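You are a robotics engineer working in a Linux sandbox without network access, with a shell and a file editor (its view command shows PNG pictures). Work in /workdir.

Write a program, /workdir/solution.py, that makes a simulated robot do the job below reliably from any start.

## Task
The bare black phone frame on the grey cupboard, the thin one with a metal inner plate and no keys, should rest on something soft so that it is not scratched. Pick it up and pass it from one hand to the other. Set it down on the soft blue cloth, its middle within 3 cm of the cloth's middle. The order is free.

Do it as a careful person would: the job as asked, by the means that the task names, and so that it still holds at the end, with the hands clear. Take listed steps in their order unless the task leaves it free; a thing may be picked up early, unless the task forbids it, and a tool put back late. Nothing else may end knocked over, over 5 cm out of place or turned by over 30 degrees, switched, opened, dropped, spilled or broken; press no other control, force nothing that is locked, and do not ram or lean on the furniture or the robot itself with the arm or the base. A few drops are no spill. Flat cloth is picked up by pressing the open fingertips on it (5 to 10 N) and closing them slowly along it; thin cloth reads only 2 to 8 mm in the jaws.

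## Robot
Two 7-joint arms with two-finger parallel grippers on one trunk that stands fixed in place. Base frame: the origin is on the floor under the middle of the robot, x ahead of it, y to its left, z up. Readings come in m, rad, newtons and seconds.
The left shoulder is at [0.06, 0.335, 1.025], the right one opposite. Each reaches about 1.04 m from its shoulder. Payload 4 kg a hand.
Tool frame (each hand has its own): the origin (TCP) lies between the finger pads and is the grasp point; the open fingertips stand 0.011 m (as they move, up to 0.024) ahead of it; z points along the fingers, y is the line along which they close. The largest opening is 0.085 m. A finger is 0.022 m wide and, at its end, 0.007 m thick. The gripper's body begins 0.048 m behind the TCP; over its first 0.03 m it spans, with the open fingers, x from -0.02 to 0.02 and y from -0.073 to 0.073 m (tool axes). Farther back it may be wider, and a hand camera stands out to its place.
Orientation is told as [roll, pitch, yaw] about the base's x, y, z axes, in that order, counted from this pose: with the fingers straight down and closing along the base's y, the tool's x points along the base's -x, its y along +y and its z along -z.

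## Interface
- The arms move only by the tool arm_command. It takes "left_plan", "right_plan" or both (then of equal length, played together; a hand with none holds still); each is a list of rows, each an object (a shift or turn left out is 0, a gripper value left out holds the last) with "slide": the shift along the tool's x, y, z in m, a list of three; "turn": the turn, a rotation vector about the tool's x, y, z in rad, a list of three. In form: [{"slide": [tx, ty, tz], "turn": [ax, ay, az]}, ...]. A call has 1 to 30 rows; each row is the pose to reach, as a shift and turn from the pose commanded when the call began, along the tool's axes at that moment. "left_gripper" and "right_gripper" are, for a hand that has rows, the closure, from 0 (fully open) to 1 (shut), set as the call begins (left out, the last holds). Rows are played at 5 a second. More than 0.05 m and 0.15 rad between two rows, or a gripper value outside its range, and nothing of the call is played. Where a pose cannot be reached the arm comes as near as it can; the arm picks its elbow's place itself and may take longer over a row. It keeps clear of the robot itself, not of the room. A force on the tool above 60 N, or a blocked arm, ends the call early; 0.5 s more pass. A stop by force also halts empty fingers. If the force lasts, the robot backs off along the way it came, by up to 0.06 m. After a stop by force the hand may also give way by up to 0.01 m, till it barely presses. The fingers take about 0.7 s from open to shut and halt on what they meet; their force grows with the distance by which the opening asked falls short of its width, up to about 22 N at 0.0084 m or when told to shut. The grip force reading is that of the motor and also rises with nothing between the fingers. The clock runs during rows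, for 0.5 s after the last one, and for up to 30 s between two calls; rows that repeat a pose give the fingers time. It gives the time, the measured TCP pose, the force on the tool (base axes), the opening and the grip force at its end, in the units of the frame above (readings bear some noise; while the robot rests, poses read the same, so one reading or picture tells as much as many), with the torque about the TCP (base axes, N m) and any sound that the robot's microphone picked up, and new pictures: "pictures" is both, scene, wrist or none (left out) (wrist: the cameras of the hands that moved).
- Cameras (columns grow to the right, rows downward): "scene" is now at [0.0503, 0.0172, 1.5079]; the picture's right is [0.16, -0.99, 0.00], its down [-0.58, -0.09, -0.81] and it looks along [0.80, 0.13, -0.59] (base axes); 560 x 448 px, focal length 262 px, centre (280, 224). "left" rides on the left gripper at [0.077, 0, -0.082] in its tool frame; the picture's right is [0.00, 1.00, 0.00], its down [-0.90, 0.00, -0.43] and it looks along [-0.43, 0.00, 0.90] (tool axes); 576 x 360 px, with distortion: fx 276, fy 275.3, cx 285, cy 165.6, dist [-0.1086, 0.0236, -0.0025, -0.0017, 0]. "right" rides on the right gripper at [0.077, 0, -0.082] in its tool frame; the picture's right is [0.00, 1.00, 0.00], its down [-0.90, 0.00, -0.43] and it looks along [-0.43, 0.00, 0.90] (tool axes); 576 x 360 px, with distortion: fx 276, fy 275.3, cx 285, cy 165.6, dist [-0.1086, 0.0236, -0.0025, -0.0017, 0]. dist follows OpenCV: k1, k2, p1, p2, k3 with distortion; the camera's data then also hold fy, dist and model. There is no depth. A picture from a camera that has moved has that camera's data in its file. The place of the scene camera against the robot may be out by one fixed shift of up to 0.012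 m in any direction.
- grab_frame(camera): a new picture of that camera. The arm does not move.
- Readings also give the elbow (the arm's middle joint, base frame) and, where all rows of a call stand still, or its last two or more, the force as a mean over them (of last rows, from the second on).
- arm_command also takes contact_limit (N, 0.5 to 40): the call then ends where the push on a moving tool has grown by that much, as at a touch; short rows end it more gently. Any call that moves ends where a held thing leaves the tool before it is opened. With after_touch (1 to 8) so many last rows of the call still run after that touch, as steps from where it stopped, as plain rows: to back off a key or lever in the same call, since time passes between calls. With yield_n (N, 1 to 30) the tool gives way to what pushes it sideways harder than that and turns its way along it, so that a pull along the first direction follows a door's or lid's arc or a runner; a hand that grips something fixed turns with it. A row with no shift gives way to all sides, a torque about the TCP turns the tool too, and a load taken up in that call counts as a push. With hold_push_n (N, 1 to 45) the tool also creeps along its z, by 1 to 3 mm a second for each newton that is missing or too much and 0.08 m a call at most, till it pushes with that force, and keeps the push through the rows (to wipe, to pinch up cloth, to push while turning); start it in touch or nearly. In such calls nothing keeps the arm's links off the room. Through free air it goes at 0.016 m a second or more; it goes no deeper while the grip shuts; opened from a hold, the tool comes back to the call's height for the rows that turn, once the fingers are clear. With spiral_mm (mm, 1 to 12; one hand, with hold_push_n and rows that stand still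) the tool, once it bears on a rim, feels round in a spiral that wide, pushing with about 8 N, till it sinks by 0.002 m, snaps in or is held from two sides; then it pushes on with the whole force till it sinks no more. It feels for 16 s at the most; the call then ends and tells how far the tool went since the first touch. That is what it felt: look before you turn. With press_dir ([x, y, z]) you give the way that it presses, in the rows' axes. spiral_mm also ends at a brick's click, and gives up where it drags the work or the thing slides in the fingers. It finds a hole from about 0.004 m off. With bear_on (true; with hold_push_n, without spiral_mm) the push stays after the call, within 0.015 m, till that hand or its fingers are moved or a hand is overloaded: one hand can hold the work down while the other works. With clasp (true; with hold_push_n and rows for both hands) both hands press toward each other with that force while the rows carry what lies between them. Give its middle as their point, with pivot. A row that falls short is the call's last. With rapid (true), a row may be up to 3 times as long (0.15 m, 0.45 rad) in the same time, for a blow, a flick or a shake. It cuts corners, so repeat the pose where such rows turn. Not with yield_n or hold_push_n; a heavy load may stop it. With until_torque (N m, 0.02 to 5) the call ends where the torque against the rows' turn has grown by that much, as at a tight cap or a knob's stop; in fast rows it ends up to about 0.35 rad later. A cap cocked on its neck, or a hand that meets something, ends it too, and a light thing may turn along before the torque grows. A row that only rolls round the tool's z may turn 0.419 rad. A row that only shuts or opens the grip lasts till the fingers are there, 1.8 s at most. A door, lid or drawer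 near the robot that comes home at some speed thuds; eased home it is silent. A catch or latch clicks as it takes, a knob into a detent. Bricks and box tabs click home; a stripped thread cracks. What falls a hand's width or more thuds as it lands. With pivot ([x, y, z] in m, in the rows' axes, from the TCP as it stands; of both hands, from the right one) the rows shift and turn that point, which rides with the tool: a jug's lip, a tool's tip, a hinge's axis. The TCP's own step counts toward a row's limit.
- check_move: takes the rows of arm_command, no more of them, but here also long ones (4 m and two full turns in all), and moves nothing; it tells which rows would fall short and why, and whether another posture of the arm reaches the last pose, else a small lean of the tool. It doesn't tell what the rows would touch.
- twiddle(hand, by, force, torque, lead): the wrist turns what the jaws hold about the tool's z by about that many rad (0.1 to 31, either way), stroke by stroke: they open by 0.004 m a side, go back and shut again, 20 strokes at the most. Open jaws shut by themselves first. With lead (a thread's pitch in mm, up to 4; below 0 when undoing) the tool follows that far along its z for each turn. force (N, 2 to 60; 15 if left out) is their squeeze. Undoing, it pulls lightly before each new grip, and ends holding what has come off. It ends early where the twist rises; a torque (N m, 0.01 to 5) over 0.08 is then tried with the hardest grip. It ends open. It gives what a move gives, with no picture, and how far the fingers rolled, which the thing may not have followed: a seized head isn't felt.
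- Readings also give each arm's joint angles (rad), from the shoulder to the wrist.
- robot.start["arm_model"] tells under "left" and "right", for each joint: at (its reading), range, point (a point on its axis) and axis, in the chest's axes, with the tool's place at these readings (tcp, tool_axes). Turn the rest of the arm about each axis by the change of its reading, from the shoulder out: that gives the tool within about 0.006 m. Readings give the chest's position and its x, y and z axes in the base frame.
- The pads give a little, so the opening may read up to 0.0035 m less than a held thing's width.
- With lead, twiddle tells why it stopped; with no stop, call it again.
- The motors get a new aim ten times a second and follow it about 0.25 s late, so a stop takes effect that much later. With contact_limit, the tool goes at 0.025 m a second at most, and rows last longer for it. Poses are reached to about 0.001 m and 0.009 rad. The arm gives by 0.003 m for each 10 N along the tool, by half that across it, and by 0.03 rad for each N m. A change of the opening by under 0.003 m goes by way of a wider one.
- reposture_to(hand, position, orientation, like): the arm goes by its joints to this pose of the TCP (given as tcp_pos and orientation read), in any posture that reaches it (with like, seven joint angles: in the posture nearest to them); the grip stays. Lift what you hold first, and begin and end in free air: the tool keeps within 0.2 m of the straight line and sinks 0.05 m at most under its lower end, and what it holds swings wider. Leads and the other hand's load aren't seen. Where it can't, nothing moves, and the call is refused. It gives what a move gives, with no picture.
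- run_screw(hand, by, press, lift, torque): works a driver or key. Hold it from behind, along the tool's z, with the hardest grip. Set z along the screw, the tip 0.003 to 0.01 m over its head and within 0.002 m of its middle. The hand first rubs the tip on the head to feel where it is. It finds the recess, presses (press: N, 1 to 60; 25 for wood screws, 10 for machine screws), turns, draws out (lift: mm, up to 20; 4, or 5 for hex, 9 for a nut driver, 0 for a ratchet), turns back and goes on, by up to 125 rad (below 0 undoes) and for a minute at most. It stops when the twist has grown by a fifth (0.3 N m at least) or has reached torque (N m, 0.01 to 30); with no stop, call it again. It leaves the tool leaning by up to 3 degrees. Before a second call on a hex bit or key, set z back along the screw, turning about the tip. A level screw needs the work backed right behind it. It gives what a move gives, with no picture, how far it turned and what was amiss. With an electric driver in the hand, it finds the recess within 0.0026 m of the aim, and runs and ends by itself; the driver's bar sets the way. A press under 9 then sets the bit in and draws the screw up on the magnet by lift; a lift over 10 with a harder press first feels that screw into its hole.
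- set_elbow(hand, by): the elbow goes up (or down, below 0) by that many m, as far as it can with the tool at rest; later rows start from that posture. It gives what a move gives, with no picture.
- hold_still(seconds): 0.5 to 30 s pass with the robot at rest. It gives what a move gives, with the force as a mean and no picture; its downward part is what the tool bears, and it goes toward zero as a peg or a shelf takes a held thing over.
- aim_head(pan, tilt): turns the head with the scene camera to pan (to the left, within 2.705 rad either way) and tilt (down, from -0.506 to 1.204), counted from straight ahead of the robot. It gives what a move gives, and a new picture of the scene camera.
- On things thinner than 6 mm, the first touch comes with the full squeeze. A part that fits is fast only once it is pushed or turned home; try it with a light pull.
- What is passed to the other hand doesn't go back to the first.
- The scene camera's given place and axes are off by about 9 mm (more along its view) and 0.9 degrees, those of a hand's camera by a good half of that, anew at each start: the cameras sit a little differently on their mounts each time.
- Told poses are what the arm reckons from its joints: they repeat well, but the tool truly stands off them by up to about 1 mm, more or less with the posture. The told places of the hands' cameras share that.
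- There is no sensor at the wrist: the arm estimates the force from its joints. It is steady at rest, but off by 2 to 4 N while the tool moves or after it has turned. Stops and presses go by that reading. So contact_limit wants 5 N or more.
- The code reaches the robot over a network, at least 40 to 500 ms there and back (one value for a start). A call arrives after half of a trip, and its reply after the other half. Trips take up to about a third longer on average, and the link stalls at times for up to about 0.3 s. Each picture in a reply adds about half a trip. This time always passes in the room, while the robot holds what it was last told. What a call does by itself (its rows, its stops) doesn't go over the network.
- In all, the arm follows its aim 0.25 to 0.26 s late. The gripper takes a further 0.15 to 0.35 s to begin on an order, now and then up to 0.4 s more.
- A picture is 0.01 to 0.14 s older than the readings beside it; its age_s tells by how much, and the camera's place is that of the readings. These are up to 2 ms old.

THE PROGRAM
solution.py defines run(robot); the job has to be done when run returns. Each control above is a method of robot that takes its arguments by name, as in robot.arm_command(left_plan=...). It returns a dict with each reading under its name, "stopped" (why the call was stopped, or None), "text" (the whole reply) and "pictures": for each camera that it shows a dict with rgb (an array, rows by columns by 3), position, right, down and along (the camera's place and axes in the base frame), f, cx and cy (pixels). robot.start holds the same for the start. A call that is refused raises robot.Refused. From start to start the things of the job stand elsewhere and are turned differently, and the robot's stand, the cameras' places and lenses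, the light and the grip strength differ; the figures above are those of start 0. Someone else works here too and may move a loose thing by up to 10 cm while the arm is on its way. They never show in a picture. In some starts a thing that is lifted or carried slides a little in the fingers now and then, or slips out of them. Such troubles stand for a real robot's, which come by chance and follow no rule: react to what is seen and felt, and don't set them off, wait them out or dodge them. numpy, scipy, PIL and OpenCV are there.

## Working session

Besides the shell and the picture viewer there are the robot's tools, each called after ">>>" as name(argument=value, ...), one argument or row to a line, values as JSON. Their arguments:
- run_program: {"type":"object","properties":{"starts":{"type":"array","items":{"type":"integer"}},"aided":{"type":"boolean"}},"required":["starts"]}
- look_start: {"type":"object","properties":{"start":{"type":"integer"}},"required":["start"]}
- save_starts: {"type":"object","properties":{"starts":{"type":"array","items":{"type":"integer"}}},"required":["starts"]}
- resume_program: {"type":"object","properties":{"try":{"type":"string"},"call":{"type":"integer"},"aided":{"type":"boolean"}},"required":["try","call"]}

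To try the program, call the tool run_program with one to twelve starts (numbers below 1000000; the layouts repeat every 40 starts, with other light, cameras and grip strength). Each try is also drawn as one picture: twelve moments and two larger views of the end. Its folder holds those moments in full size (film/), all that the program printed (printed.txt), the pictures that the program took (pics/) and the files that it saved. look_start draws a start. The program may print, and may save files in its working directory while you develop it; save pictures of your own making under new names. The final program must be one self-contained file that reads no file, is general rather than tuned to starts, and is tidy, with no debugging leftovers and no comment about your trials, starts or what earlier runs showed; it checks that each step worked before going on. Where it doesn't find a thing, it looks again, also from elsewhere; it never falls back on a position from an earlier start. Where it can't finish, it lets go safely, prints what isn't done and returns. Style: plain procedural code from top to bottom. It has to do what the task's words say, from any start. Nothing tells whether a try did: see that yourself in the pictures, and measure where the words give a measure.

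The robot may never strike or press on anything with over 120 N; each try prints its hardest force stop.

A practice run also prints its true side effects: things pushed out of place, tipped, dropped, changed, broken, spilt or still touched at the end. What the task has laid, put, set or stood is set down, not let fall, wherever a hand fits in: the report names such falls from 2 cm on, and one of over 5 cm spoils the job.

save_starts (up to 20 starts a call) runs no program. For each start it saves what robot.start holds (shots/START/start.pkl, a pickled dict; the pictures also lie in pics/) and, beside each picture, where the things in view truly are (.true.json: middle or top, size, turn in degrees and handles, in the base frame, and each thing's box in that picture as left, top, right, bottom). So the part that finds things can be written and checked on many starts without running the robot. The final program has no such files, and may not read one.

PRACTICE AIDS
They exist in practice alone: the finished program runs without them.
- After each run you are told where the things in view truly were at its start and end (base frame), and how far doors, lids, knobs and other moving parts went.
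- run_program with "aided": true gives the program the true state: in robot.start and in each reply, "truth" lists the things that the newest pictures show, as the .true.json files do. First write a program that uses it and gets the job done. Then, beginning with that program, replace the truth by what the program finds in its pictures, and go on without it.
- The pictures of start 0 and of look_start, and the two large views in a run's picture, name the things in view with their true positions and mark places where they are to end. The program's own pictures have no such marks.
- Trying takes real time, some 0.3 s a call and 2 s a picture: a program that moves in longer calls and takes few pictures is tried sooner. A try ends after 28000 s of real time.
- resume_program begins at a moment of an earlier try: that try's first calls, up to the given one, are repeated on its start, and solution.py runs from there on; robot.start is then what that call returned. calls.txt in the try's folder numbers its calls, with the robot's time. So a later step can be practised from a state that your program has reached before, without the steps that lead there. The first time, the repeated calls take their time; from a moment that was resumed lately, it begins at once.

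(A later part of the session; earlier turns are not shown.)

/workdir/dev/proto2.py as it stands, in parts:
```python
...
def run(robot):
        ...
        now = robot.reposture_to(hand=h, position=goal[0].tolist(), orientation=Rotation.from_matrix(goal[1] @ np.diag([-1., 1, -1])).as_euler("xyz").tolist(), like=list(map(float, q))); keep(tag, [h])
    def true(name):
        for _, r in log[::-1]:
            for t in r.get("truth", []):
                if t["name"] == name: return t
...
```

View /workdir/pics/s.png

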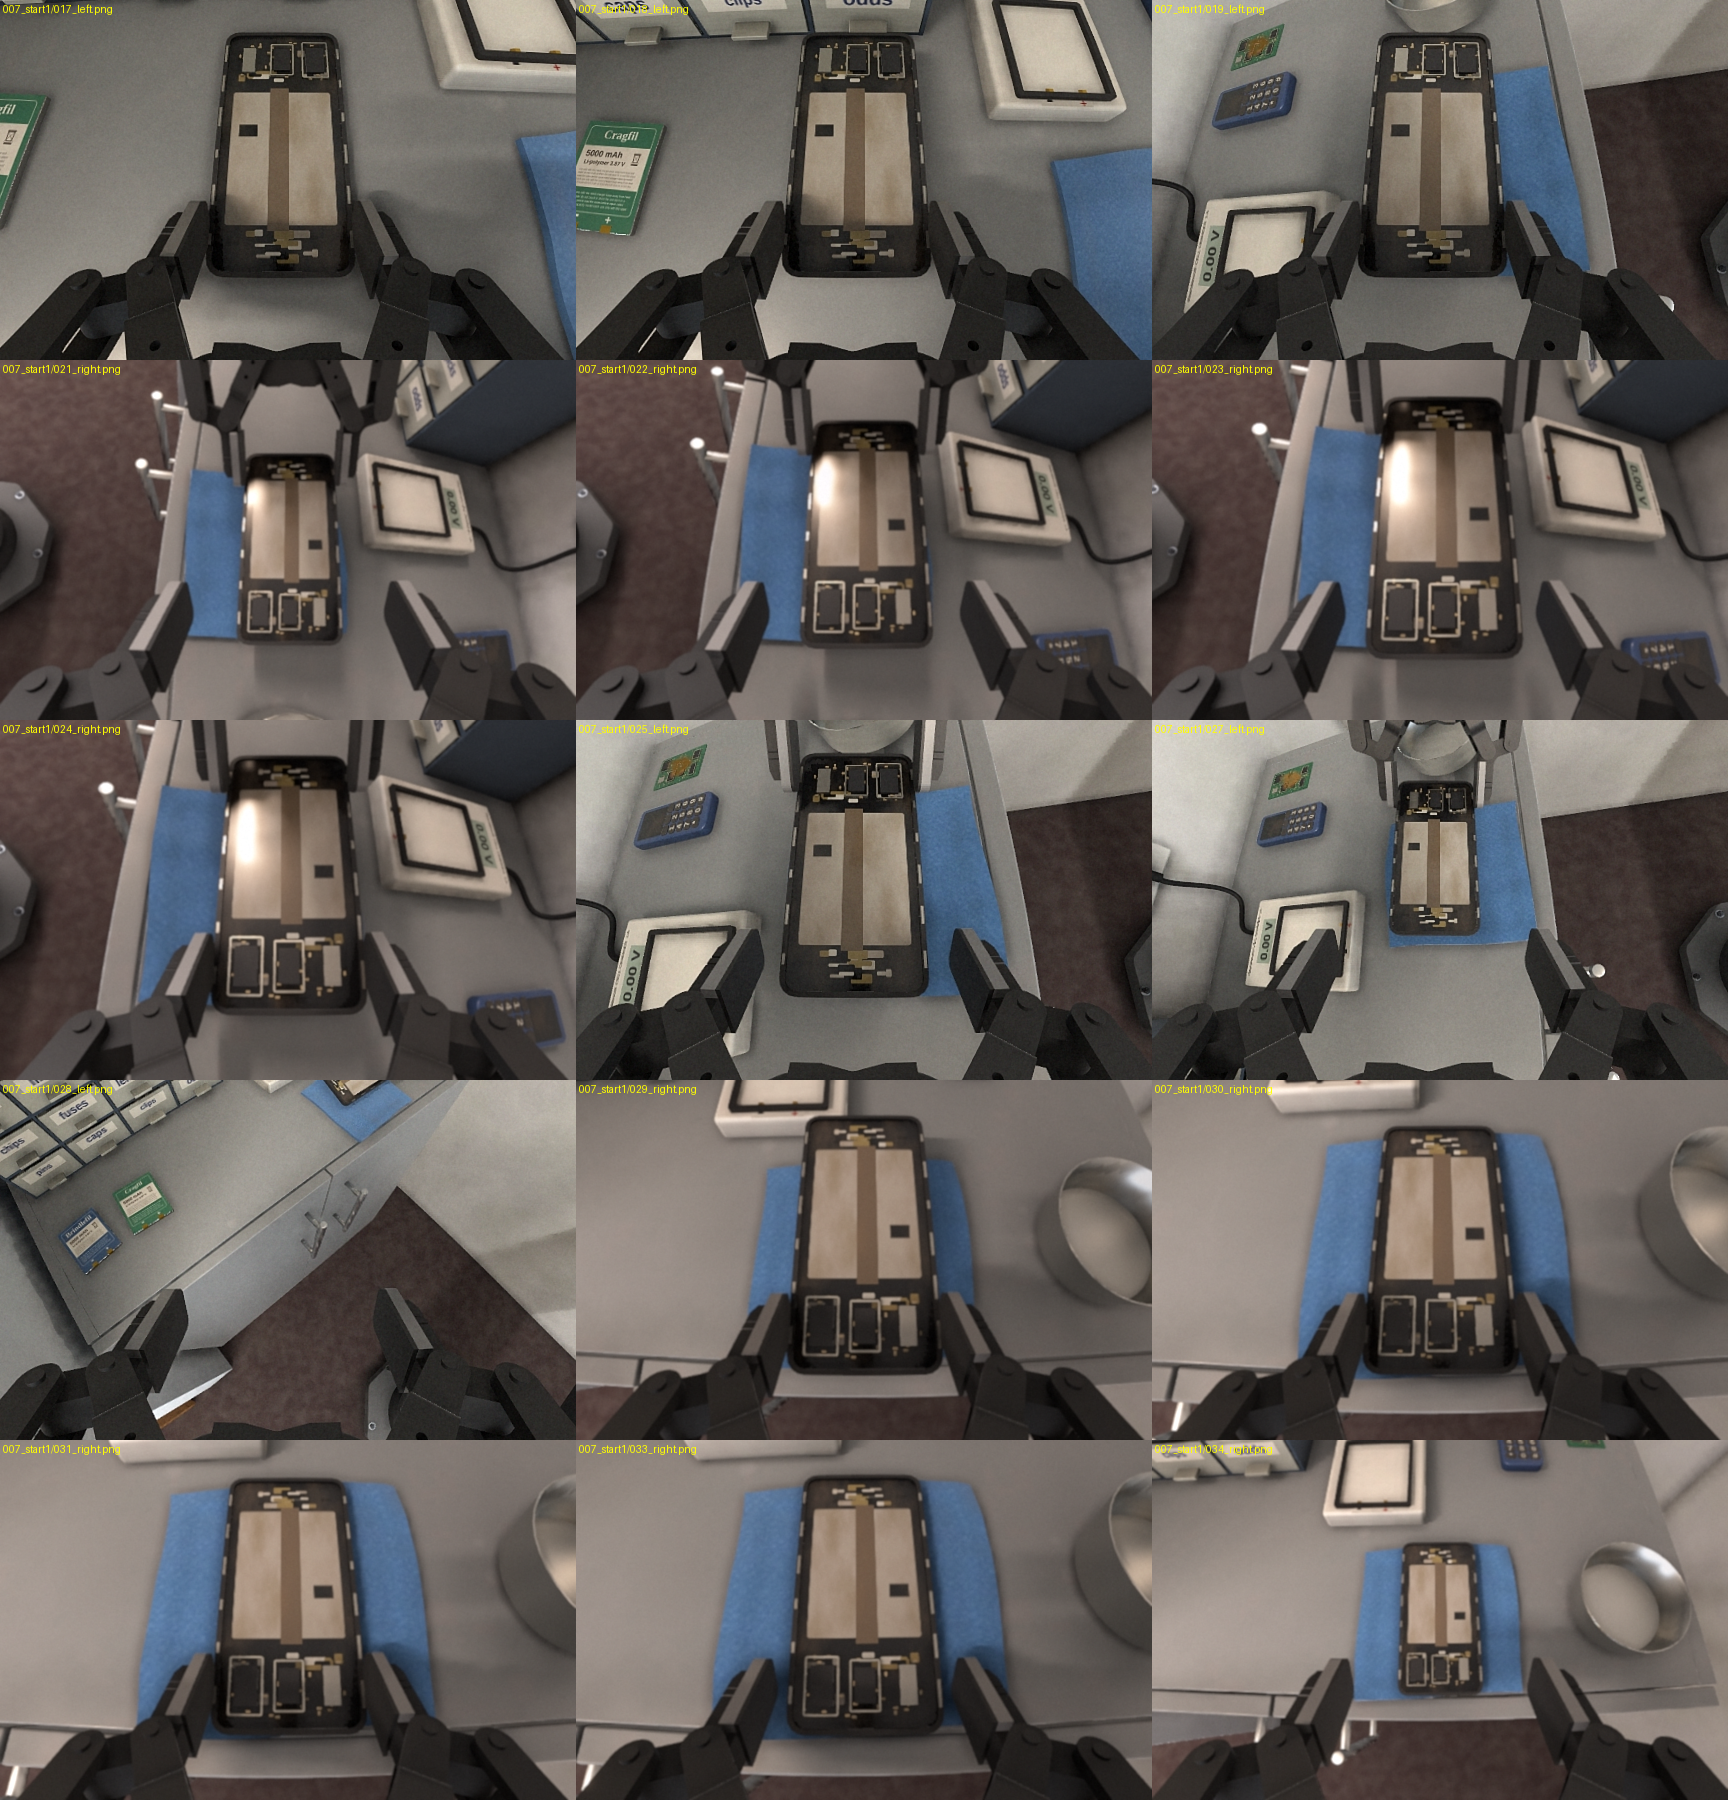

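View /workdir/runs/007_start1/film.png

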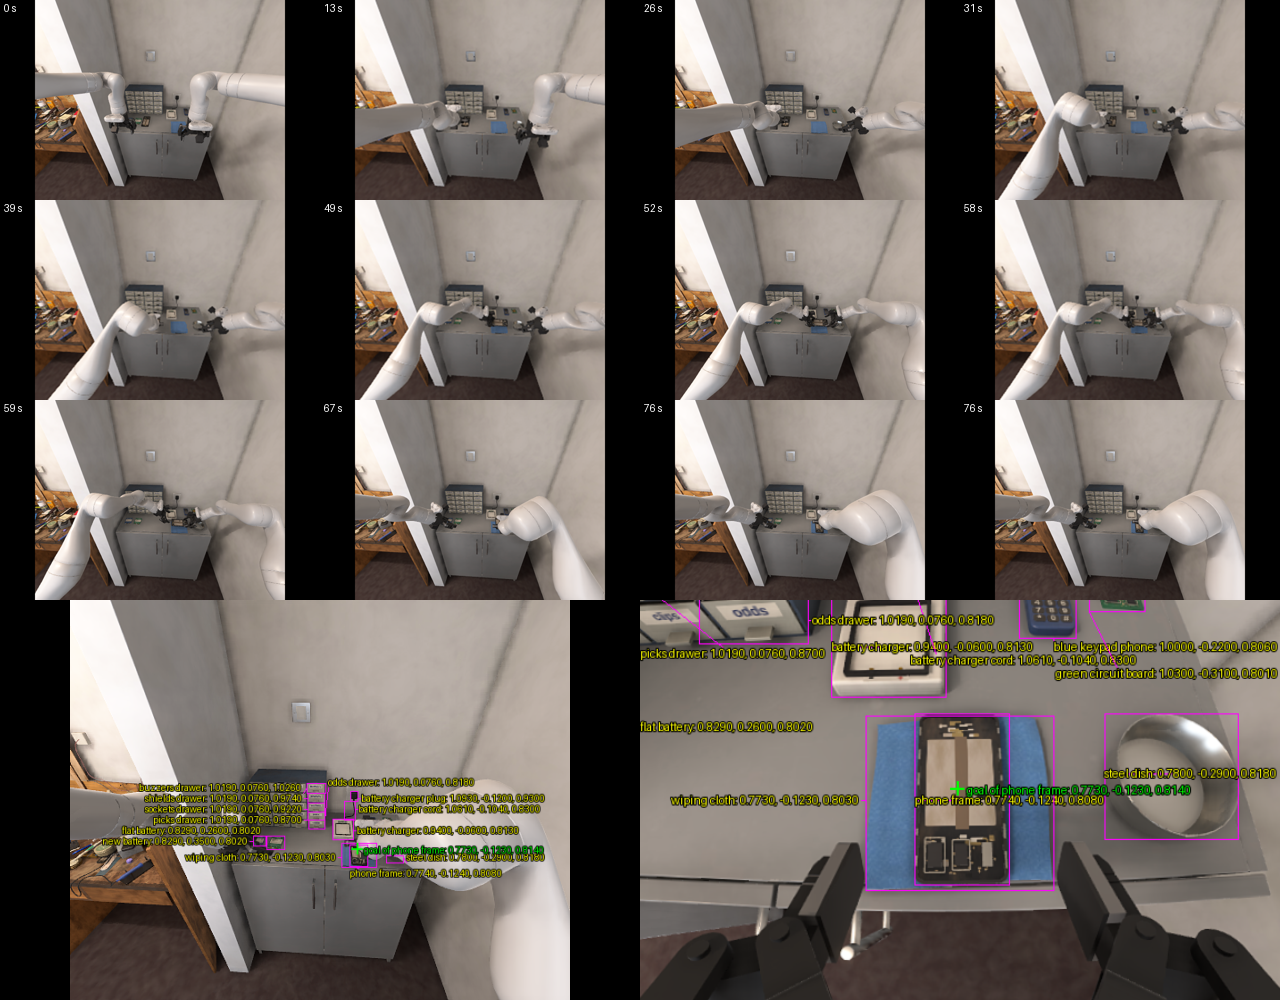

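```bash
cd /workdir/dev && (echo 'import builtins
_f = open("notes.txt", "w")
def print(*a): builtins.print(*a, file=_f, flush=True)'; cat proto2.py) > ../solution.py; sed -i 's/def true(name):/def true(name):\n        log0 = [("start", robot.start)]/; s/for _, r in log\[::-1\]:/for _, r in (log0 + log)[::-1]:/' ../solution.py; python3 -c "import ast;ast.parse(open('../solution.py').read())"
```

```text
(no output)
```

>>> run_program(
  starts=[5,7,15,20,30,31,36,39],
  aided=true,
)

```text
start 5: the program ran to its end; ended at 55 s after 18 calls; force stops 0; side effects: stock frame is still touched; picture: runs/008_start5/film.png
truly, at the start (base frame, m): phone frame middle [0.792, 0.066, 0.803], turned -90.0 degrees; wiping cloth middle [0.724, -0.172, 0.803], its own corners [[0.65, -0.104, 0.805], [0.656, -0.241, 0.803], [0.793, -0.24, 0.803], [0.787, -0.102, 0.803]], 100% lying open; steel dish middle [0.73, -0.34, 0.818], turned -90.0 degrees
truly, at the end (base frame, m): phone frame middle [0.725, -0.174, 0.845], turned -179.0 degrees; wiping cloth middle [0.724, -0.172, 0.803], its own corners [[0.65, -0.104, 0.805], [0.656, -0.241, 0.803], [0.793, -0.24, 0.803], [0.787, -0.102, 0.803]], 100% lying open; steel dish middle [0.73, -0.34, 0.818], turned -90.0 degrees; battery charger middle [0.89, -0.11, 0.813], turned -90.0 degrees; blue keypad phone middle [0.95, -0.27, 0.806], turned -90.0 degrees; picks drawer middle [0.969, 0.027, 0.87], slid to 0.0 (shut 0.0, open 0.113); odds drawer middle [0.969, 0.027, 0.818], slid to -0.0 (shut 0.0, open 0.113); sockets drawer middle [0.969, 0.027, 0.922], slid to -0.0 (shut 0.0, open 0.113); green circuit board middle [0.98, -0.36, 0.801], turned -90.0 degrees; battery charger cord middle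 [1.011, -0.154, 0.83]; shields drawer middle [0.969, 0.027, 0.974], slid to -0.0 (shut 0.0, open 0.113); battery charger plug middle [1.043, -0.17, 0.93], turned -90.0 degrees; buzzers drawer middle [0.969, 0.027, 1.026], slid to 0.0 (shut 0.0, open 0.113); clips drawer middle [0.969, 0.116, 0.818], slid to 0.0 (shut 0.0, open 0.113); antennas drawer middle [0.969, 0.116, 0.922], slid to -0.0 (shut 0.0, open 0.113); flat battery middle [0.823, 0.21, 0.802], turned -94.0 degrees
truly, parts that move: sim trays drawer slides from 0 (shut) to 113 (open) mm: 0 at the start, 0 to 0 on the way, 0 at the end; speakers drawer slides from 0 (shut) to 113 (open) mm: -0 at the start, -0 to -0 on the way, -0 at the end; ports drawer slides from 0 (shut) to 113 (open) mm: 0 at the start, 0 to 0 on the way, 0 at the end; flex strips drawer slides from 0 (shut) to 113 (open) mm: 0 at the start, 0 to 0 on the way, 0 at the end; mics drawer slides from 0 (shut) to 113 (open) mm: 0 at the start, 0 to 0 on the way, 0 at the end; antennas drawer slides from 0 (shut) to 113 (open) mm: -0 at the start, -0 to -0 on the way, -0 at the end; buzzers drawer slides from 0 (shut) to 113 (open) mm: 0 at the start, 0 to 0 on the way, 0 at the end; shields drawer slides from 0 (shut) to 113 (open) mm: -0 at the start, -0 to -0 on the way, -0 at the end

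start 7: the program ran to its end; ended at 71 s after 26 calls; force stops 0; side effects: none; picture: runs/008_start7/film.png
truly, at the start (base frame, m): phone frame middle [0.727, 0.244, 0.803], turned -90.0 degrees; wiping cloth middle [0.724, -0.073, 0.803], its own corners [[0.65, -0.004, 0.805], [0.656, -0.141, 0.803], [0.793, -0.14, 0.803], [0.787, -0.002, 0.803]], 100% lying open; steel dish middle [0.73, -0.24, 0.818], turned -90.0 degrees
truly, at the end (base frame, m): phone frame middle [0.725, -0.072, 0.808], turned 90.0 degrees; wiping cloth middle [0.723, -0.073, 0.803], its own corners [[0.65, -0.004, 0.805], [0.656, -0.142, 0.803], [0.793, -0.14, 0.803], [0.787, -0.002, 0.803]], 100% lying open; steel dish middle [0.73, -0.24, 0.818], turned -90.0 degrees; battery charger middle [0.89, -0.01, 0.813], turned -90.0 degrees; flat battery middle [0.75, 0.342, 0.802], turned -94.0 degrees; blue keypad phone middle [0.95, -0.17, 0.806], turned -90.0 degrees; new battery middle [0.75, 0.432, 0.802], turned -84.0 degrees; opening pick middle [0.965, 0.113, 0.861], turned 170.0 degrees; battery charger cord middle [1.011, -0.054, 0.83]; sockets drawer middle [0.969, 0.126, 0.922], slid to -0.0 (shut 0.0, open 0.113); shields drawer middle [0.969, 0.126, 0.974], slid to -0.0 (shut 0.0, open 0.113); picks drawer middle [0.969, 0.126, 0.87], slid to 0.0 (shut 0.0, open 0.113); battery charger plug middle [1.043, -0.07, 0.93], turned -90.0 degrees; buzzers drawer middle [0.969, 0.126, 1.026], slid to 0.0 (shut 0.0, open 0.113); odds drawer middle [0.969, 0.126, 0.818], slid to -0.0 (shut 0.0, open 0.113); green circuit board middle [0.98, -0.26, 0.801], turned -90.0 degrees
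truly, parts that move: buzzers drawer slides from 0 (shut) to 113 (open) mm: 0 at the start, 0 to 0 on the way, 0 at the end; speakers drawer slides from 0 (shut) to 113 (open) mm: -0 at the start, -0 to -0 on the way, -0 at the end; shields drawer slides from 0 (shut) to 113 (open) mm: -0 at the start, -0 to -0 on the way, -0 at the end; flex strips drawer slides from 0 (shut) to 113 (open) mm: 0 at the start, 0 to 0 on the way, 0 at the end; sockets drawer slides from 0 (shut) to 113 (open) mm: -0 at the start, -0 to -0 on the way, -0 at the end; antennas drawer slides from 0 (shut) to 113 (open) mm: -0 at the start, -0 to -0 on the way, -0 at the end; sim trays drawer slides from 0 (shut) to 113 (open) mm: 0 at the start, 0 to 0 on the way, 0 at the end; ports drawer slides from 0 (shut) to 113 (open) mm: 0 at the start, 0 to 0 on the way, 0 at the end

start 15: the program ran to its end; ended at 49 s after 16 calls; force stops 0; side effects: stock frame is still touched; picture: runs/008_start15/film.png
truly, at the start (base frame, m): phone frame middle [0.746, 0.138, 0.803], turned -90.0 degrees; wiping cloth middle [0.674, -0.123, 0.803], its own corners [[0.6, -0.054, 0.805], [0.606, -0.191, 0.803], [0.743, -0.19, 0.803], [0.737, -0.052, 0.803]], 100% lying open; steel dish middle [0.68, -0.29, 0.818], turned -90.0 degrees; flat battery middle [0.7, 0.217, 0.802], turned -94.0 degrees; new battery middle [0.7, 0.307, 0.802], turned -84.0 degrees; battery charger middle [0.84, -0.06, 0.813], turned -90.0 degrees; sim trays drawer middle [0.919, 0.254, 1.026], slid to 0.0 (shut 0.0, open 0.113); ports drawer middle [0.919, 0.254, 0.974], slid to 0.0 (shut 0.0, open 0.113); speakers drawer middle [0.919, 0.165, 1.026], slid to -0.0 (shut 0.0, open 0.113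); mics drawer middle [0.919, 0.254, 0.922], slid to 0.0 (shut 0.0, open 0.113); flex strips drawer middle [0.919, 0.165, 0.974], slid to 0.0 (shut 0.0, open 0.113); blue keypad phone middle [0.9, -0.22, 0.806], turned -90.0 degrees; screws drawer middle [0.919, 0.343, 1.026], slid to 0.0 (shut 0.0, open 0.113); cameras drawer middle [0.919, 0.343, 0.974], slid to -0.0 (shut 0.0, open 0.113); antennas drawer middle [0.919, 0.165, 0.922], slid to -0.0 (shut 0.0, open 0.113)
truly, at the end (base frame, m): phone frame middle [0.677, -0.122, 0.844], turned -180.0 degrees; wiping cloth middle [0.674, -0.123, 0.803], its own corners [[0.6, -0.054, 0.805], [0.606, -0.191, 0.803], [0.743, -0.19, 0.803], [0.737, -0.052, 0.803]], 100% lying open; steel dish middle [0.68, -0.29, 0.818], turned -90.0 degrees; battery charger middle [0.84, -0.06, 0.813], turned -90.0 degrees; blue keypad phone middle [0.9, -0.22, 0.806], turned -90.0 degrees; picks drawer middle [0.919, 0.076, 0.87], slid to 0.0 (shut 0.0, open 0.113); odds drawer middle [0.919, 0.076, 0.818], slid to -0.0 (shut 0.0, open 0.113); sockets drawer middle [0.919, 0.076, 0.922], slid to -0.0 (shut 0.0, open 0.113); flat battery middle [0.7, 0.217, 0.802], turned -94.0 degrees; battery charger cord middle [0.961, -0.104, 0.83]; green circuit board middle [0.93, -0.31, 0.801], turned -90.0 degrees; shields drawer middle [0.919, 0.076, 0.974], slid to -0.0 (shut 0.0, open 0.113); battery charger plug middle [0.993, -0.12, 0.93], turned -90.0 degrees; buzzers drawer middle [0.919, 0.076, 1.026], slid to 0.0 (shut 0.0, open 0.113); lenses drawer middle [0.919, 0.165, 0.87], slid to -0.0 (shut 0.0, open 0.113); clips drawer middle [0.919, 0.165, 0.818], slid to 0.0 (shut 0.0, open 0.113)
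truly, parts that move: sim trays drawer slides from 0 (shut) to 113 (open) mm: 0 at the start, 0 to 0 on the way, 0 at the end; ports drawer slides from 0 (shut) to 113 (open) mm: 0 at the start, 0 to 0 on the way, 0 at the end; speakers drawer slides from 0 (shut) to 113 (open) mm: -0 at the start, -0 to -0 on the way, -0 at the end; mics drawer slides from 0 (shut) to 113 (open) mm: 0 at the start, 0 to 0 on the way, 0 at the end; flex strips drawer slides from 0 (shut) to 113 (open) mm: 0 at the start, 0 to 0 on the way, 0 at the end; screws drawer slides from 0 (shut) to 113 (open) mm: 0 at the start, 0 to 0 on the way, 0 at the end; cameras drawer slides from 0 (shut) to 113 (open) mm: -0 at the start, -0 to -0 on the way, -0 at the end; antennas drawer slides from 0 (shut) to 113 (open) mm: -0 at the start, -0 to -0 on the way, -0 at the end

start 20: the program ran to its end; ended at 72 s after 24 calls; force stops 0; side effects: none; picture: runs/008_start20/film.png
truly, at the start (base frame, m): phone frame middle [0.74, 0.231, 0.803], turned -90.0 degrees; wiping cloth middle [0.674, -0.072, 0.803], its own corners [[0.6, -0.004, 0.805], [0.606, -0.141, 0.803], [0.743, -0.14, 0.803], [0.737, -0.002, 0.803]], 100% lying open; steel dish middle [0.68, -0.24, 0.818], turned -90.0 degrees; flat battery middle [0.774, 0.31, 0.802], turned -94.0 degrees; new battery middle [0.774, 0.4, 0.802], turned -84.0 degrees
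truly, at the end (base frame, m): phone frame middle [0.677, -0.071, 0.808], turned 90.0 degrees; wiping cloth middle [0.674, -0.072, 0.803], its own corners [[0.601, -0.004, 0.805], [0.606, -0.141, 0.803], [0.743, -0.14, 0.803], [0.738, -0.002, 0.803]], 100% lying open; steel dish middle [0.68, -0.24, 0.818], turned -90.0 degrees; battery charger middle [0.84, -0.01, 0.813], turned -90.0 degrees; flat battery middle [0.774, 0.31, 0.802], turned -94.0 degrees; blue keypad phone middle [0.9, -0.17, 0.806], turned -90.0 degrees; speakers drawer middle [0.919, 0.216, 1.026], slid to -0.0 (shut 0.0, open 0.113); new battery middle [0.774, 0.4, 0.802], turned -84.0 degrees; flex strips drawer middle [0.919, 0.216, 0.974], slid to 0.0 (shut 0.0, open 0.113); earphone socket middle [0.915, 0.112, 0.915], turned 22.0 degrees; sim trays drawer middle [0.919, 0.305, 1.026], slid to 0.0 (shut 0.0, open 0.113); buzzers drawer middle [0.919, 0.127, 1.026], slid to 0.0 (shut 0.0, open 0.113); ports drawer middle [0.919, 0.305, 0.974], slid to 0.0 (shut 0.0, open 0.113); antenna board middle [0.915, 0.201, 0.914], turned -15.0 degrees; antennas drawer middle [0.919, 0.216, 0.922], slid to -0.0 (shut 0.0, open 0.113); shields drawer middle [0.919, 0.127, 0.974], slid to -0.0 (shut 0.0, open 0.113)
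truly, parts that move: buzzers drawer slides from 0 (shut) to 113 (open) mm: 0 at the start, 0 to 0 on the way, 0 at the end; speakers drawer slides from 0 (shut) to 113 (open) mm: -0 at the start, -0 to -0 on the way, -0 at the end; shields drawer slides from 0 (shut) to 113 (open) mm: -0 at the start, -0 to -0 on the way, -0 at the end; flex strips drawer slides from 0 (shut) to 113 (open) mm: 0 at the start, 0 to 0 on the way, 0 at the end; sockets drawer slides from 0 (shut) to 113 (open) mm: -0 at the start, -0 to -0 on the way, -0 at the end; antennas drawer slides from 0 (shut) to 113 (open) mm: -0 at the start, -0 to -0 on the way, -0 at the end; sim trays drawer slides from 0 (shut) to 113 (open) mm: 0 at the start, 0 to 0 on the way, 0 at the end; ports drawer slides from 0 (shut) to 113 (open) mm: 0 at the start, 0 to 0 on the way, 0 at the end

start 30: the program ran to its end; ended at 50 s after 17 calls; force stops 0; side effects: charger was pushed out of place; stock frame is still touched; picture: runs/008_start30/film.png
truly, at the start (base frame, m): phone frame middle [0.875, -0.012, 0.803], turned -90.0 degrees; wiping cloth middle [0.774, -0.173, 0.803], its own corners [[0.7, -0.104, 0.805], [0.706, -0.241, 0.803], [0.843, -0.24, 0.803], [0.837, -0.102, 0.803]], 100% lying open; flat battery middle [0.753, 0.21, 0.802], turned -94.0 degrees; new battery middle [0.753, 0.3, 0.802], turned -84.0 degrees; steel dish middle [0.78, -0.34, 0.818], turned -90.0 degrees
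truly, at the end (base frame, m): phone frame middle [0.778, -0.172, 0.839], turned 179.0 degrees; wiping cloth middle [0.774, -0.173, 0.803], its own corners [[0.7, -0.104, 0.805], [0.706, -0.241, 0.803], [0.843, -0.24, 0.803], [0.837, -0.102, 0.803]], 100% lying open; steel dish middle [0.78, -0.34, 0.818], turned -90.0 degrees; battery charger middle [0.94, -0.186, 0.813], turned -53.0 degrees; blue keypad phone middle [1.0, -0.27, 0.806], turned -90.0 degrees; picks drawer middle [1.019, 0.026, 0.87], slid to 0.0 (shut 0.0, open 0.113); odds drawer middle [1.019, 0.026, 0.818], slid to -0.0 (shut 0.0, open 0.113); sockets drawer middle [1.019, 0.026, 0.922], slid to -0.0 (shut 0.0, open 0.113); battery charger cord middle [1.059, -0.161, 0.83]; green circuit board middle [1.03, -0.36, 0.801], turned -90.0 degrees; shields drawer middle [1.019, 0.026, 0.974], slid to -0.0 (shut 0.0, open 0.113); battery charger plug middle [1.093, -0.17, 0.93], turned -90.0 degrees; buzzers drawer middle [1.019, 0.026, 1.026], slid to 0.0 (shut 0.0, open 0.113); flat battery middle [0.753, 0.21, 0.802], turned -94.0 degrees; clips drawer middle [1.019, 0.115, 0.818], slid to 0.0 (shut 0.0, open 0.113); flex strips drawer middle [1.019, 0.115, 0.974], slid to 0.0 (shut 0.0, open 0.113)
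truly, parts that move: speakers drawer slides from 0 (shut) to 113 (open) mm: -0 at the start, -0 to -0 on the way, -0 at the end; flex strips drawer slides from 0 (shut) to 113 (open) mm: 0 at the start, 0 to 0 on the way, 0 at the end; sim trays drawer slides from 0 (shut) to 113 (open) mm: 0 at the start, 0 to 0 on the way, 0 at the end; ports drawer slides from 0 (shut) to 113 (open) mm: 0 at the start, 0 to 0 on the way, 0 at the end; sockets drawer slides from 0 (shut) to 113 (open) mm: -0 at the start, -0 to -0 on the way, -0 at the end; picks drawer slides from 0 (shut) to 113 (open) mm: 0 at the start, 0 to 0 on the way, 0 at the end; shields drawer slides from 0 (shut) to 113 (open) mm: -0 at the start, -0 to -0 on the way, -0 at the end; odds drawer slides from 0 (shut) to 113 (open) mm: -0 at the start, -0 to -0 on the way, -0 at the end

start 31: the program ran to its end; ended at 69 s after 24 calls; force stops 0; side effects: none; picture: runs/008_start31/film.png
truly, at the start (base frame, m): phone frame middle [0.671, 0.136, 0.803], turned -90.0 degrees; wiping cloth middle [0.674, -0.173, 0.803], its own corners [[0.6, -0.104, 0.805], [0.606, -0.241, 0.803], [0.743, -0.24, 0.803], [0.737, -0.102, 0.803]], 100% lying open; flat battery middle [0.732, 0.21, 0.802], turned -94.0 degrees; new battery middle [0.732, 0.3, 0.802], turned -84.0 degrees; steel dish middle [0.68, -0.34, 0.818], turned -90.0 degrees; ports drawer middle [0.919, 0.204, 0.974], slid to 0.0 (shut 0.0, open 0.113); sim trays drawer middle [0.919, 0.204, 1.026], slid to 0.0 (shut 0.0, open 0.113); cameras drawer middle [0.919, 0.293, 0.974], slid to -0.0 (shut 0.0, open 0.113); mics drawer middle [0.919, 0.204, 0.922], slid to 0.0 (shut 0.0, open 0.113); screws drawer middle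 [0.919, 0.293, 1.026], slid to 0.0 (shut 0.0, open 0.113); keys drawer middle [0.919, 0.293, 0.922], slid to 0.0 (shut 0.0, open 0.113); battery charger middle [0.84, -0.11, 0.813], turned -90.0 degrees; flex strips drawer middle [0.919, 0.115, 0.974], slid to 0.0 (shut 0.0, open 0.113); fuses drawer middle [0.919, 0.204, 0.87], slid to 0.0 (shut 0.0, open 0.113); speakers drawer middle [0.919, 0.115, 1.026], slid to -0.0 (shut 0.0, open 0.113); antennas drawer middle [0.919, 0.115, 0.922], slid to -0.0 (shut 0.0, open 0.113)
truly, at the end (base frame, m): phone frame middle [0.672, -0.173, 0.808], turned 90.0 degrees; wiping cloth middle [0.674, -0.173, 0.803], its own corners [[0.6, -0.104, 0.805], [0.606, -0.241, 0.803], [0.743, -0.24, 0.803], [0.737, -0.102, 0.803]], 100% lying open; steel dish middle [0.68, -0.34, 0.818], turned -90.0 degrees; battery charger middle [0.84, -0.11, 0.813], turned -90.0 degrees; flat battery middle [0.732, 0.21, 0.802], turned -94.0 degrees; new battery middle [0.732, 0.3, 0.802], turned -84.0 degrees; blue keypad phone middle [0.9, -0.27, 0.806], turned -90.0 degrees; sim trays drawer middle [0.919, 0.204, 1.026], slid to 0.0 (shut 0.0, open 0.113); ports drawer middle [0.919, 0.204, 0.974], slid to 0.0 (shut 0.0, open 0.113); screws drawer middle [0.919, 0.293, 1.026], slid to 0.0 (shut 0.0, open 0.113); cameras drawer middle [0.919, 0.293, 0.974], slid to -0.0 (shut 0.0, open 0.113); battery charger cord middle [0.961, -0.154, 0.83]; sockets drawer middle [0.919, 0.026, 0.922], slid to -0.0 (shut 0.0, open 0.113); speakers drawer middle [0.919, 0.115, 1.026], slid to -0.0 (shut 0.0, open 0.113); mics drawer middle [0.919, 0.204, 0.922], slid to 0.0 (shut 0.0, open 0.113); shields drawer middle [0.919, 0.026, 0.974], slid to -0.0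 (shut 0.0, open 0.113)
truly, parts that move: ports drawer slides from 0 (shut) to 113 (open) mm: 0 at the start, 0 to 0 on the way, 0 at the end; sim trays drawer slides from 0 (shut) to 113 (open) mm: 0 at the start, 0 to 0 on the way, 0 at the end; cameras drawer slides from 0 (shut) to 113 (open) mm: -0 at the start, -0 to -0 on the way, -0 at the end; mics drawer slides from 0 (shut) to 113 (open) mm: 0 at the start, 0 to 0 on the way, 0 at the end; screws drawer slides from 0 (shut) to 113 (open) mm: 0 at the start, 0 to 0 on the way, 0 at the end; keys drawer slides from 0 (shut) to 113 (open) mm: 0 at the start, 0 to 0 on the way, 0 at the end; flex strips drawer slides from 0 (shut) to 113 (open) mm: 0 at the start, 0 to 0 on the way, 0 at the end; fuses drawer slides from 0 (shut) to 113 (open) mm: 0 at the start, 0 to 0 on the way, 0 at the end

start 36: the program ran to its end; ended at 61 s after 23 calls; force stops 0; side effects: charger was pushed out of place; stock frame is still touched; picture: runs/008_start36/film.png
truly, at the start (base frame, m): phone frame middle [0.773, 0.05, 0.803], turned -90.0 degrees; wiping cloth middle [0.674, -0.123, 0.803], its own corners [[0.6, -0.054, 0.805], [0.606, -0.191, 0.803], [0.743, -0.19, 0.803], [0.737, -0.052, 0.803]], 100% lying open; steel dish middle [0.68, -0.29, 0.818], turned -90.0 degrees; flat battery middle [0.759, 0.26, 0.802], turned -94.0 degrees; new battery middle [0.759, 0.35, 0.802], turned -84.0 degrees; speakers drawer middle [0.919, 0.165, 1.026], slid to -0.0 (shut 0.0, open 0.113); flex strips drawer middle [0.919, 0.165, 0.974], slid to 0.0 (shut 0.0, open 0.113); sim trays drawer middle [0.919, 0.254, 1.026], slid to 0.0 (shut 0.0, open 0.113); ports drawer middle [0.919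, 0.254, 0.974], slid to 0.0 (shut 0.0, open 0.113); antennas drawer middle [0.919, 0.165, 0.922], slid to -0.0 (shut 0.0, open 0.113); buzzers drawer middle [0.919, 0.076, 1.026], slid to 0.0 (shut 0.0, open 0.113); shields drawer middle [0.919, 0.076, 0.974], slid to -0.0 (shut 0.0, open 0.113); mics drawer middle [0.919, 0.254, 0.922], slid to 0.0 (shut 0.0, open 0.113); sockets drawer middle [0.919, 0.076, 0.922], slid to -0.0 (shut 0.0, open 0.113); lenses drawer middle [0.919, 0.165, 0.87], slid to -0.0 (shut 0.0, open 0.113); fuses drawer middle [0.919, 0.254, 0.87], slid to 0.0 (shut 0.0, open 0.113)
truly, at the end (base frame, m): phone frame middle [0.68, -0.121, 0.837], turned -180.0 degrees; wiping cloth middle [0.674, -0.123, 0.803], its own corners [[0.6, -0.054, 0.805], [0.606, -0.191, 0.803], [0.743, -0.19, 0.803], [0.737, -0.052, 0.803]], 100% lying open; steel dish middle [0.68, -0.29, 0.818], turned -90.0 degrees; battery charger middle [0.84, -0.136, 0.813], turned -53.0 degrees; blue keypad phone middle [0.9, -0.22, 0.806], turned -90.0 degrees; picks drawer middle [0.919, 0.076, 0.87], slid to 0.0 (shut 0.0, open 0.113); odds drawer middle [0.919, 0.076, 0.818], slid to -0.0 (shut 0.0, open 0.113); sockets drawer middle [0.919, 0.076, 0.922], slid to -0.0 (shut 0.0, open 0.113); battery charger cord middle [0.959, -0.111, 0.83]; green circuit board middle [0.93, -0.31, 0.801], turned -90.0 degrees; shields drawer middle [0.919, 0.076, 0.974], slid to -0.0 (shut 0.0, open 0.113); battery charger plug middle [0.993, -0.12, 0.93], turned -90.0 degrees; buzzers drawer middle [0.919, 0.076, 1.026], slid to 0.0 (shut 0.0, open 0.113); lenses drawer middle [0.919, 0.165, 0.87], slid to -0.0 (shut 0.0, open 0.113); clips drawer middle [0.919, 0.165, 0.818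], slid to 0.0 (shut 0.0, open 0.113); antennas drawer middle [0.919, 0.165, 0.922], slid to -0.0 (shut 0.0, open 0.113)
truly, parts that move: speakers drawer slides from 0 (shut) to 113 (open) mm: -0 at the start, -0 to -0 on the way, -0 at the end; flex strips drawer slides from 0 (shut) to 113 (open) mm: 0 at the start, 0 to 0 on the way, 0 at the end; sim trays drawer slides from 0 (shut) to 113 (open) mm: 0 at the start, 0 to 0 on the way, 0 at the end; ports drawer slides from 0 (shut) to 113 (open) mm: 0 at the start, 0 to 0 on the way, 0 at the end; antennas drawer slides from 0 (shut) to 113 (open) mm: -0 at the start, -0 to -0 on the way, -0 at the end; buzzers drawer slides from 0 (shut) to 113 (open) mm: 0 at the start, 0 to 0 on the way, 0 at the end; shields drawer slides from 0 (shut) to 113 (open) mm: -0 at the start, -0 to -0 on the way, -0 at the end; mics drawer slides from 0 (shut) to 113 (open) mm: 0 at the start, 0 to 0 on the way, 0 at the end

start 39: the program ran to its end; ended at 70 s after 25 calls; force stops 0; side effects: none; picture: runs/008_start39/film.png
truly, at the start (base frame, m): phone frame middle [0.736, -0.014, 0.803], turned -90.0 degrees; wiping cloth middle [0.724, -0.173, 0.803], its own corners [[0.65, -0.104, 0.805], [0.656, -0.241, 0.803], [0.793, -0.24, 0.803], [0.787, -0.102, 0.803]], 100% lying open; steel dish middle [0.73, -0.34, 0.818], turned -90.0 degrees; flat battery middle [0.82, 0.21, 0.802], turned -94.0 degrees; new battery middle [0.82, 0.3, 0.802], turned -84.0 degrees
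truly, at the end (base frame, m): phone frame middle [0.726, -0.173, 0.808], turned 91.0 degrees; wiping cloth middle [0.723, -0.173, 0.803], its own corners [[0.65, -0.104, 0.805], [0.656, -0.241, 0.803], [0.793, -0.24, 0.803], [0.787, -0.102, 0.803]], 100% lying open; steel dish middle [0.73, -0.34, 0.818], turned -90.0 degrees; battery charger middle [0.89, -0.11, 0.813], turned -90.0 degrees; blue keypad phone middle [0.95, -0.27, 0.806], turned -90.0 degrees; flat battery middle [0.82, 0.21, 0.802], turned -94.0 degrees; new battery middle [0.82, 0.3, 0.802], turned -84.0 degrees; battery charger cord middle [1.011, -0.154, 0.83]; sockets drawer middle [0.969, 0.026, 0.922], slid to -0.0 (shut 0.0, open 0.113); shields drawer middle [0.969, 0.026, 0.974], slid to -0.0 (shut 0.0, open 0.113); picks drawer middle [0.969, 0.026, 0.87], slid to 0.0 (shut 0.0, open 0.113); battery charger plug middle [1.043, -0.17, 0.93], turned -90.0 degrees; buzzers drawer middle [0.969, 0.026, 1.026], slid to 0.0 (shut 0.0, open 0.113); odds drawer middle [0.969, 0.026, 0.818], slid to -0.0 (shut 0.0, open 0.113); green circuit board middle [0.98, -0.36, 0.801], turned -90.0 degrees; sim trays drawer middle [0.969, 0.204, 1.026], slid to 0.0 (shut 0.0, open 0.113)
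truly, parts that move: sim trays drawer slides from 0 (shut) to 113 (open) mm: 0 at the start, 0 to 0 on the way, 0 at the end; speakers drawer slides from 0 (shut) to 113 (open) mm: -0 at the start, -0 to -0 on the way, -0 at the end; ports drawer slides from 0 (shut) to 113 (open) mm: 0 at the start, 0 to 0 on the way, 0 at the end; flex strips drawer slides from 0 (shut) to 113 (open) mm: 0 at the start, 0 to 0 on the way, 0 at the end; mics drawer slides from 0 (shut) to 113 (open) mm: 0 at the start, 0 to 0 on the way, 0 at the end; antennas drawer slides from 0 (shut) to 113 (open) mm: -0 at the start, -0 to -0 on the way, -0 at the end; screws drawer slides from 0 (shut) to 113 (open) mm: 0 at the start, 0 to 0 on the way, 0 at the end; cameras drawer slides from 0 (shut) to 113 (open) mm: -0 at the start, -0 to -0 on the way, -0 at the end
```

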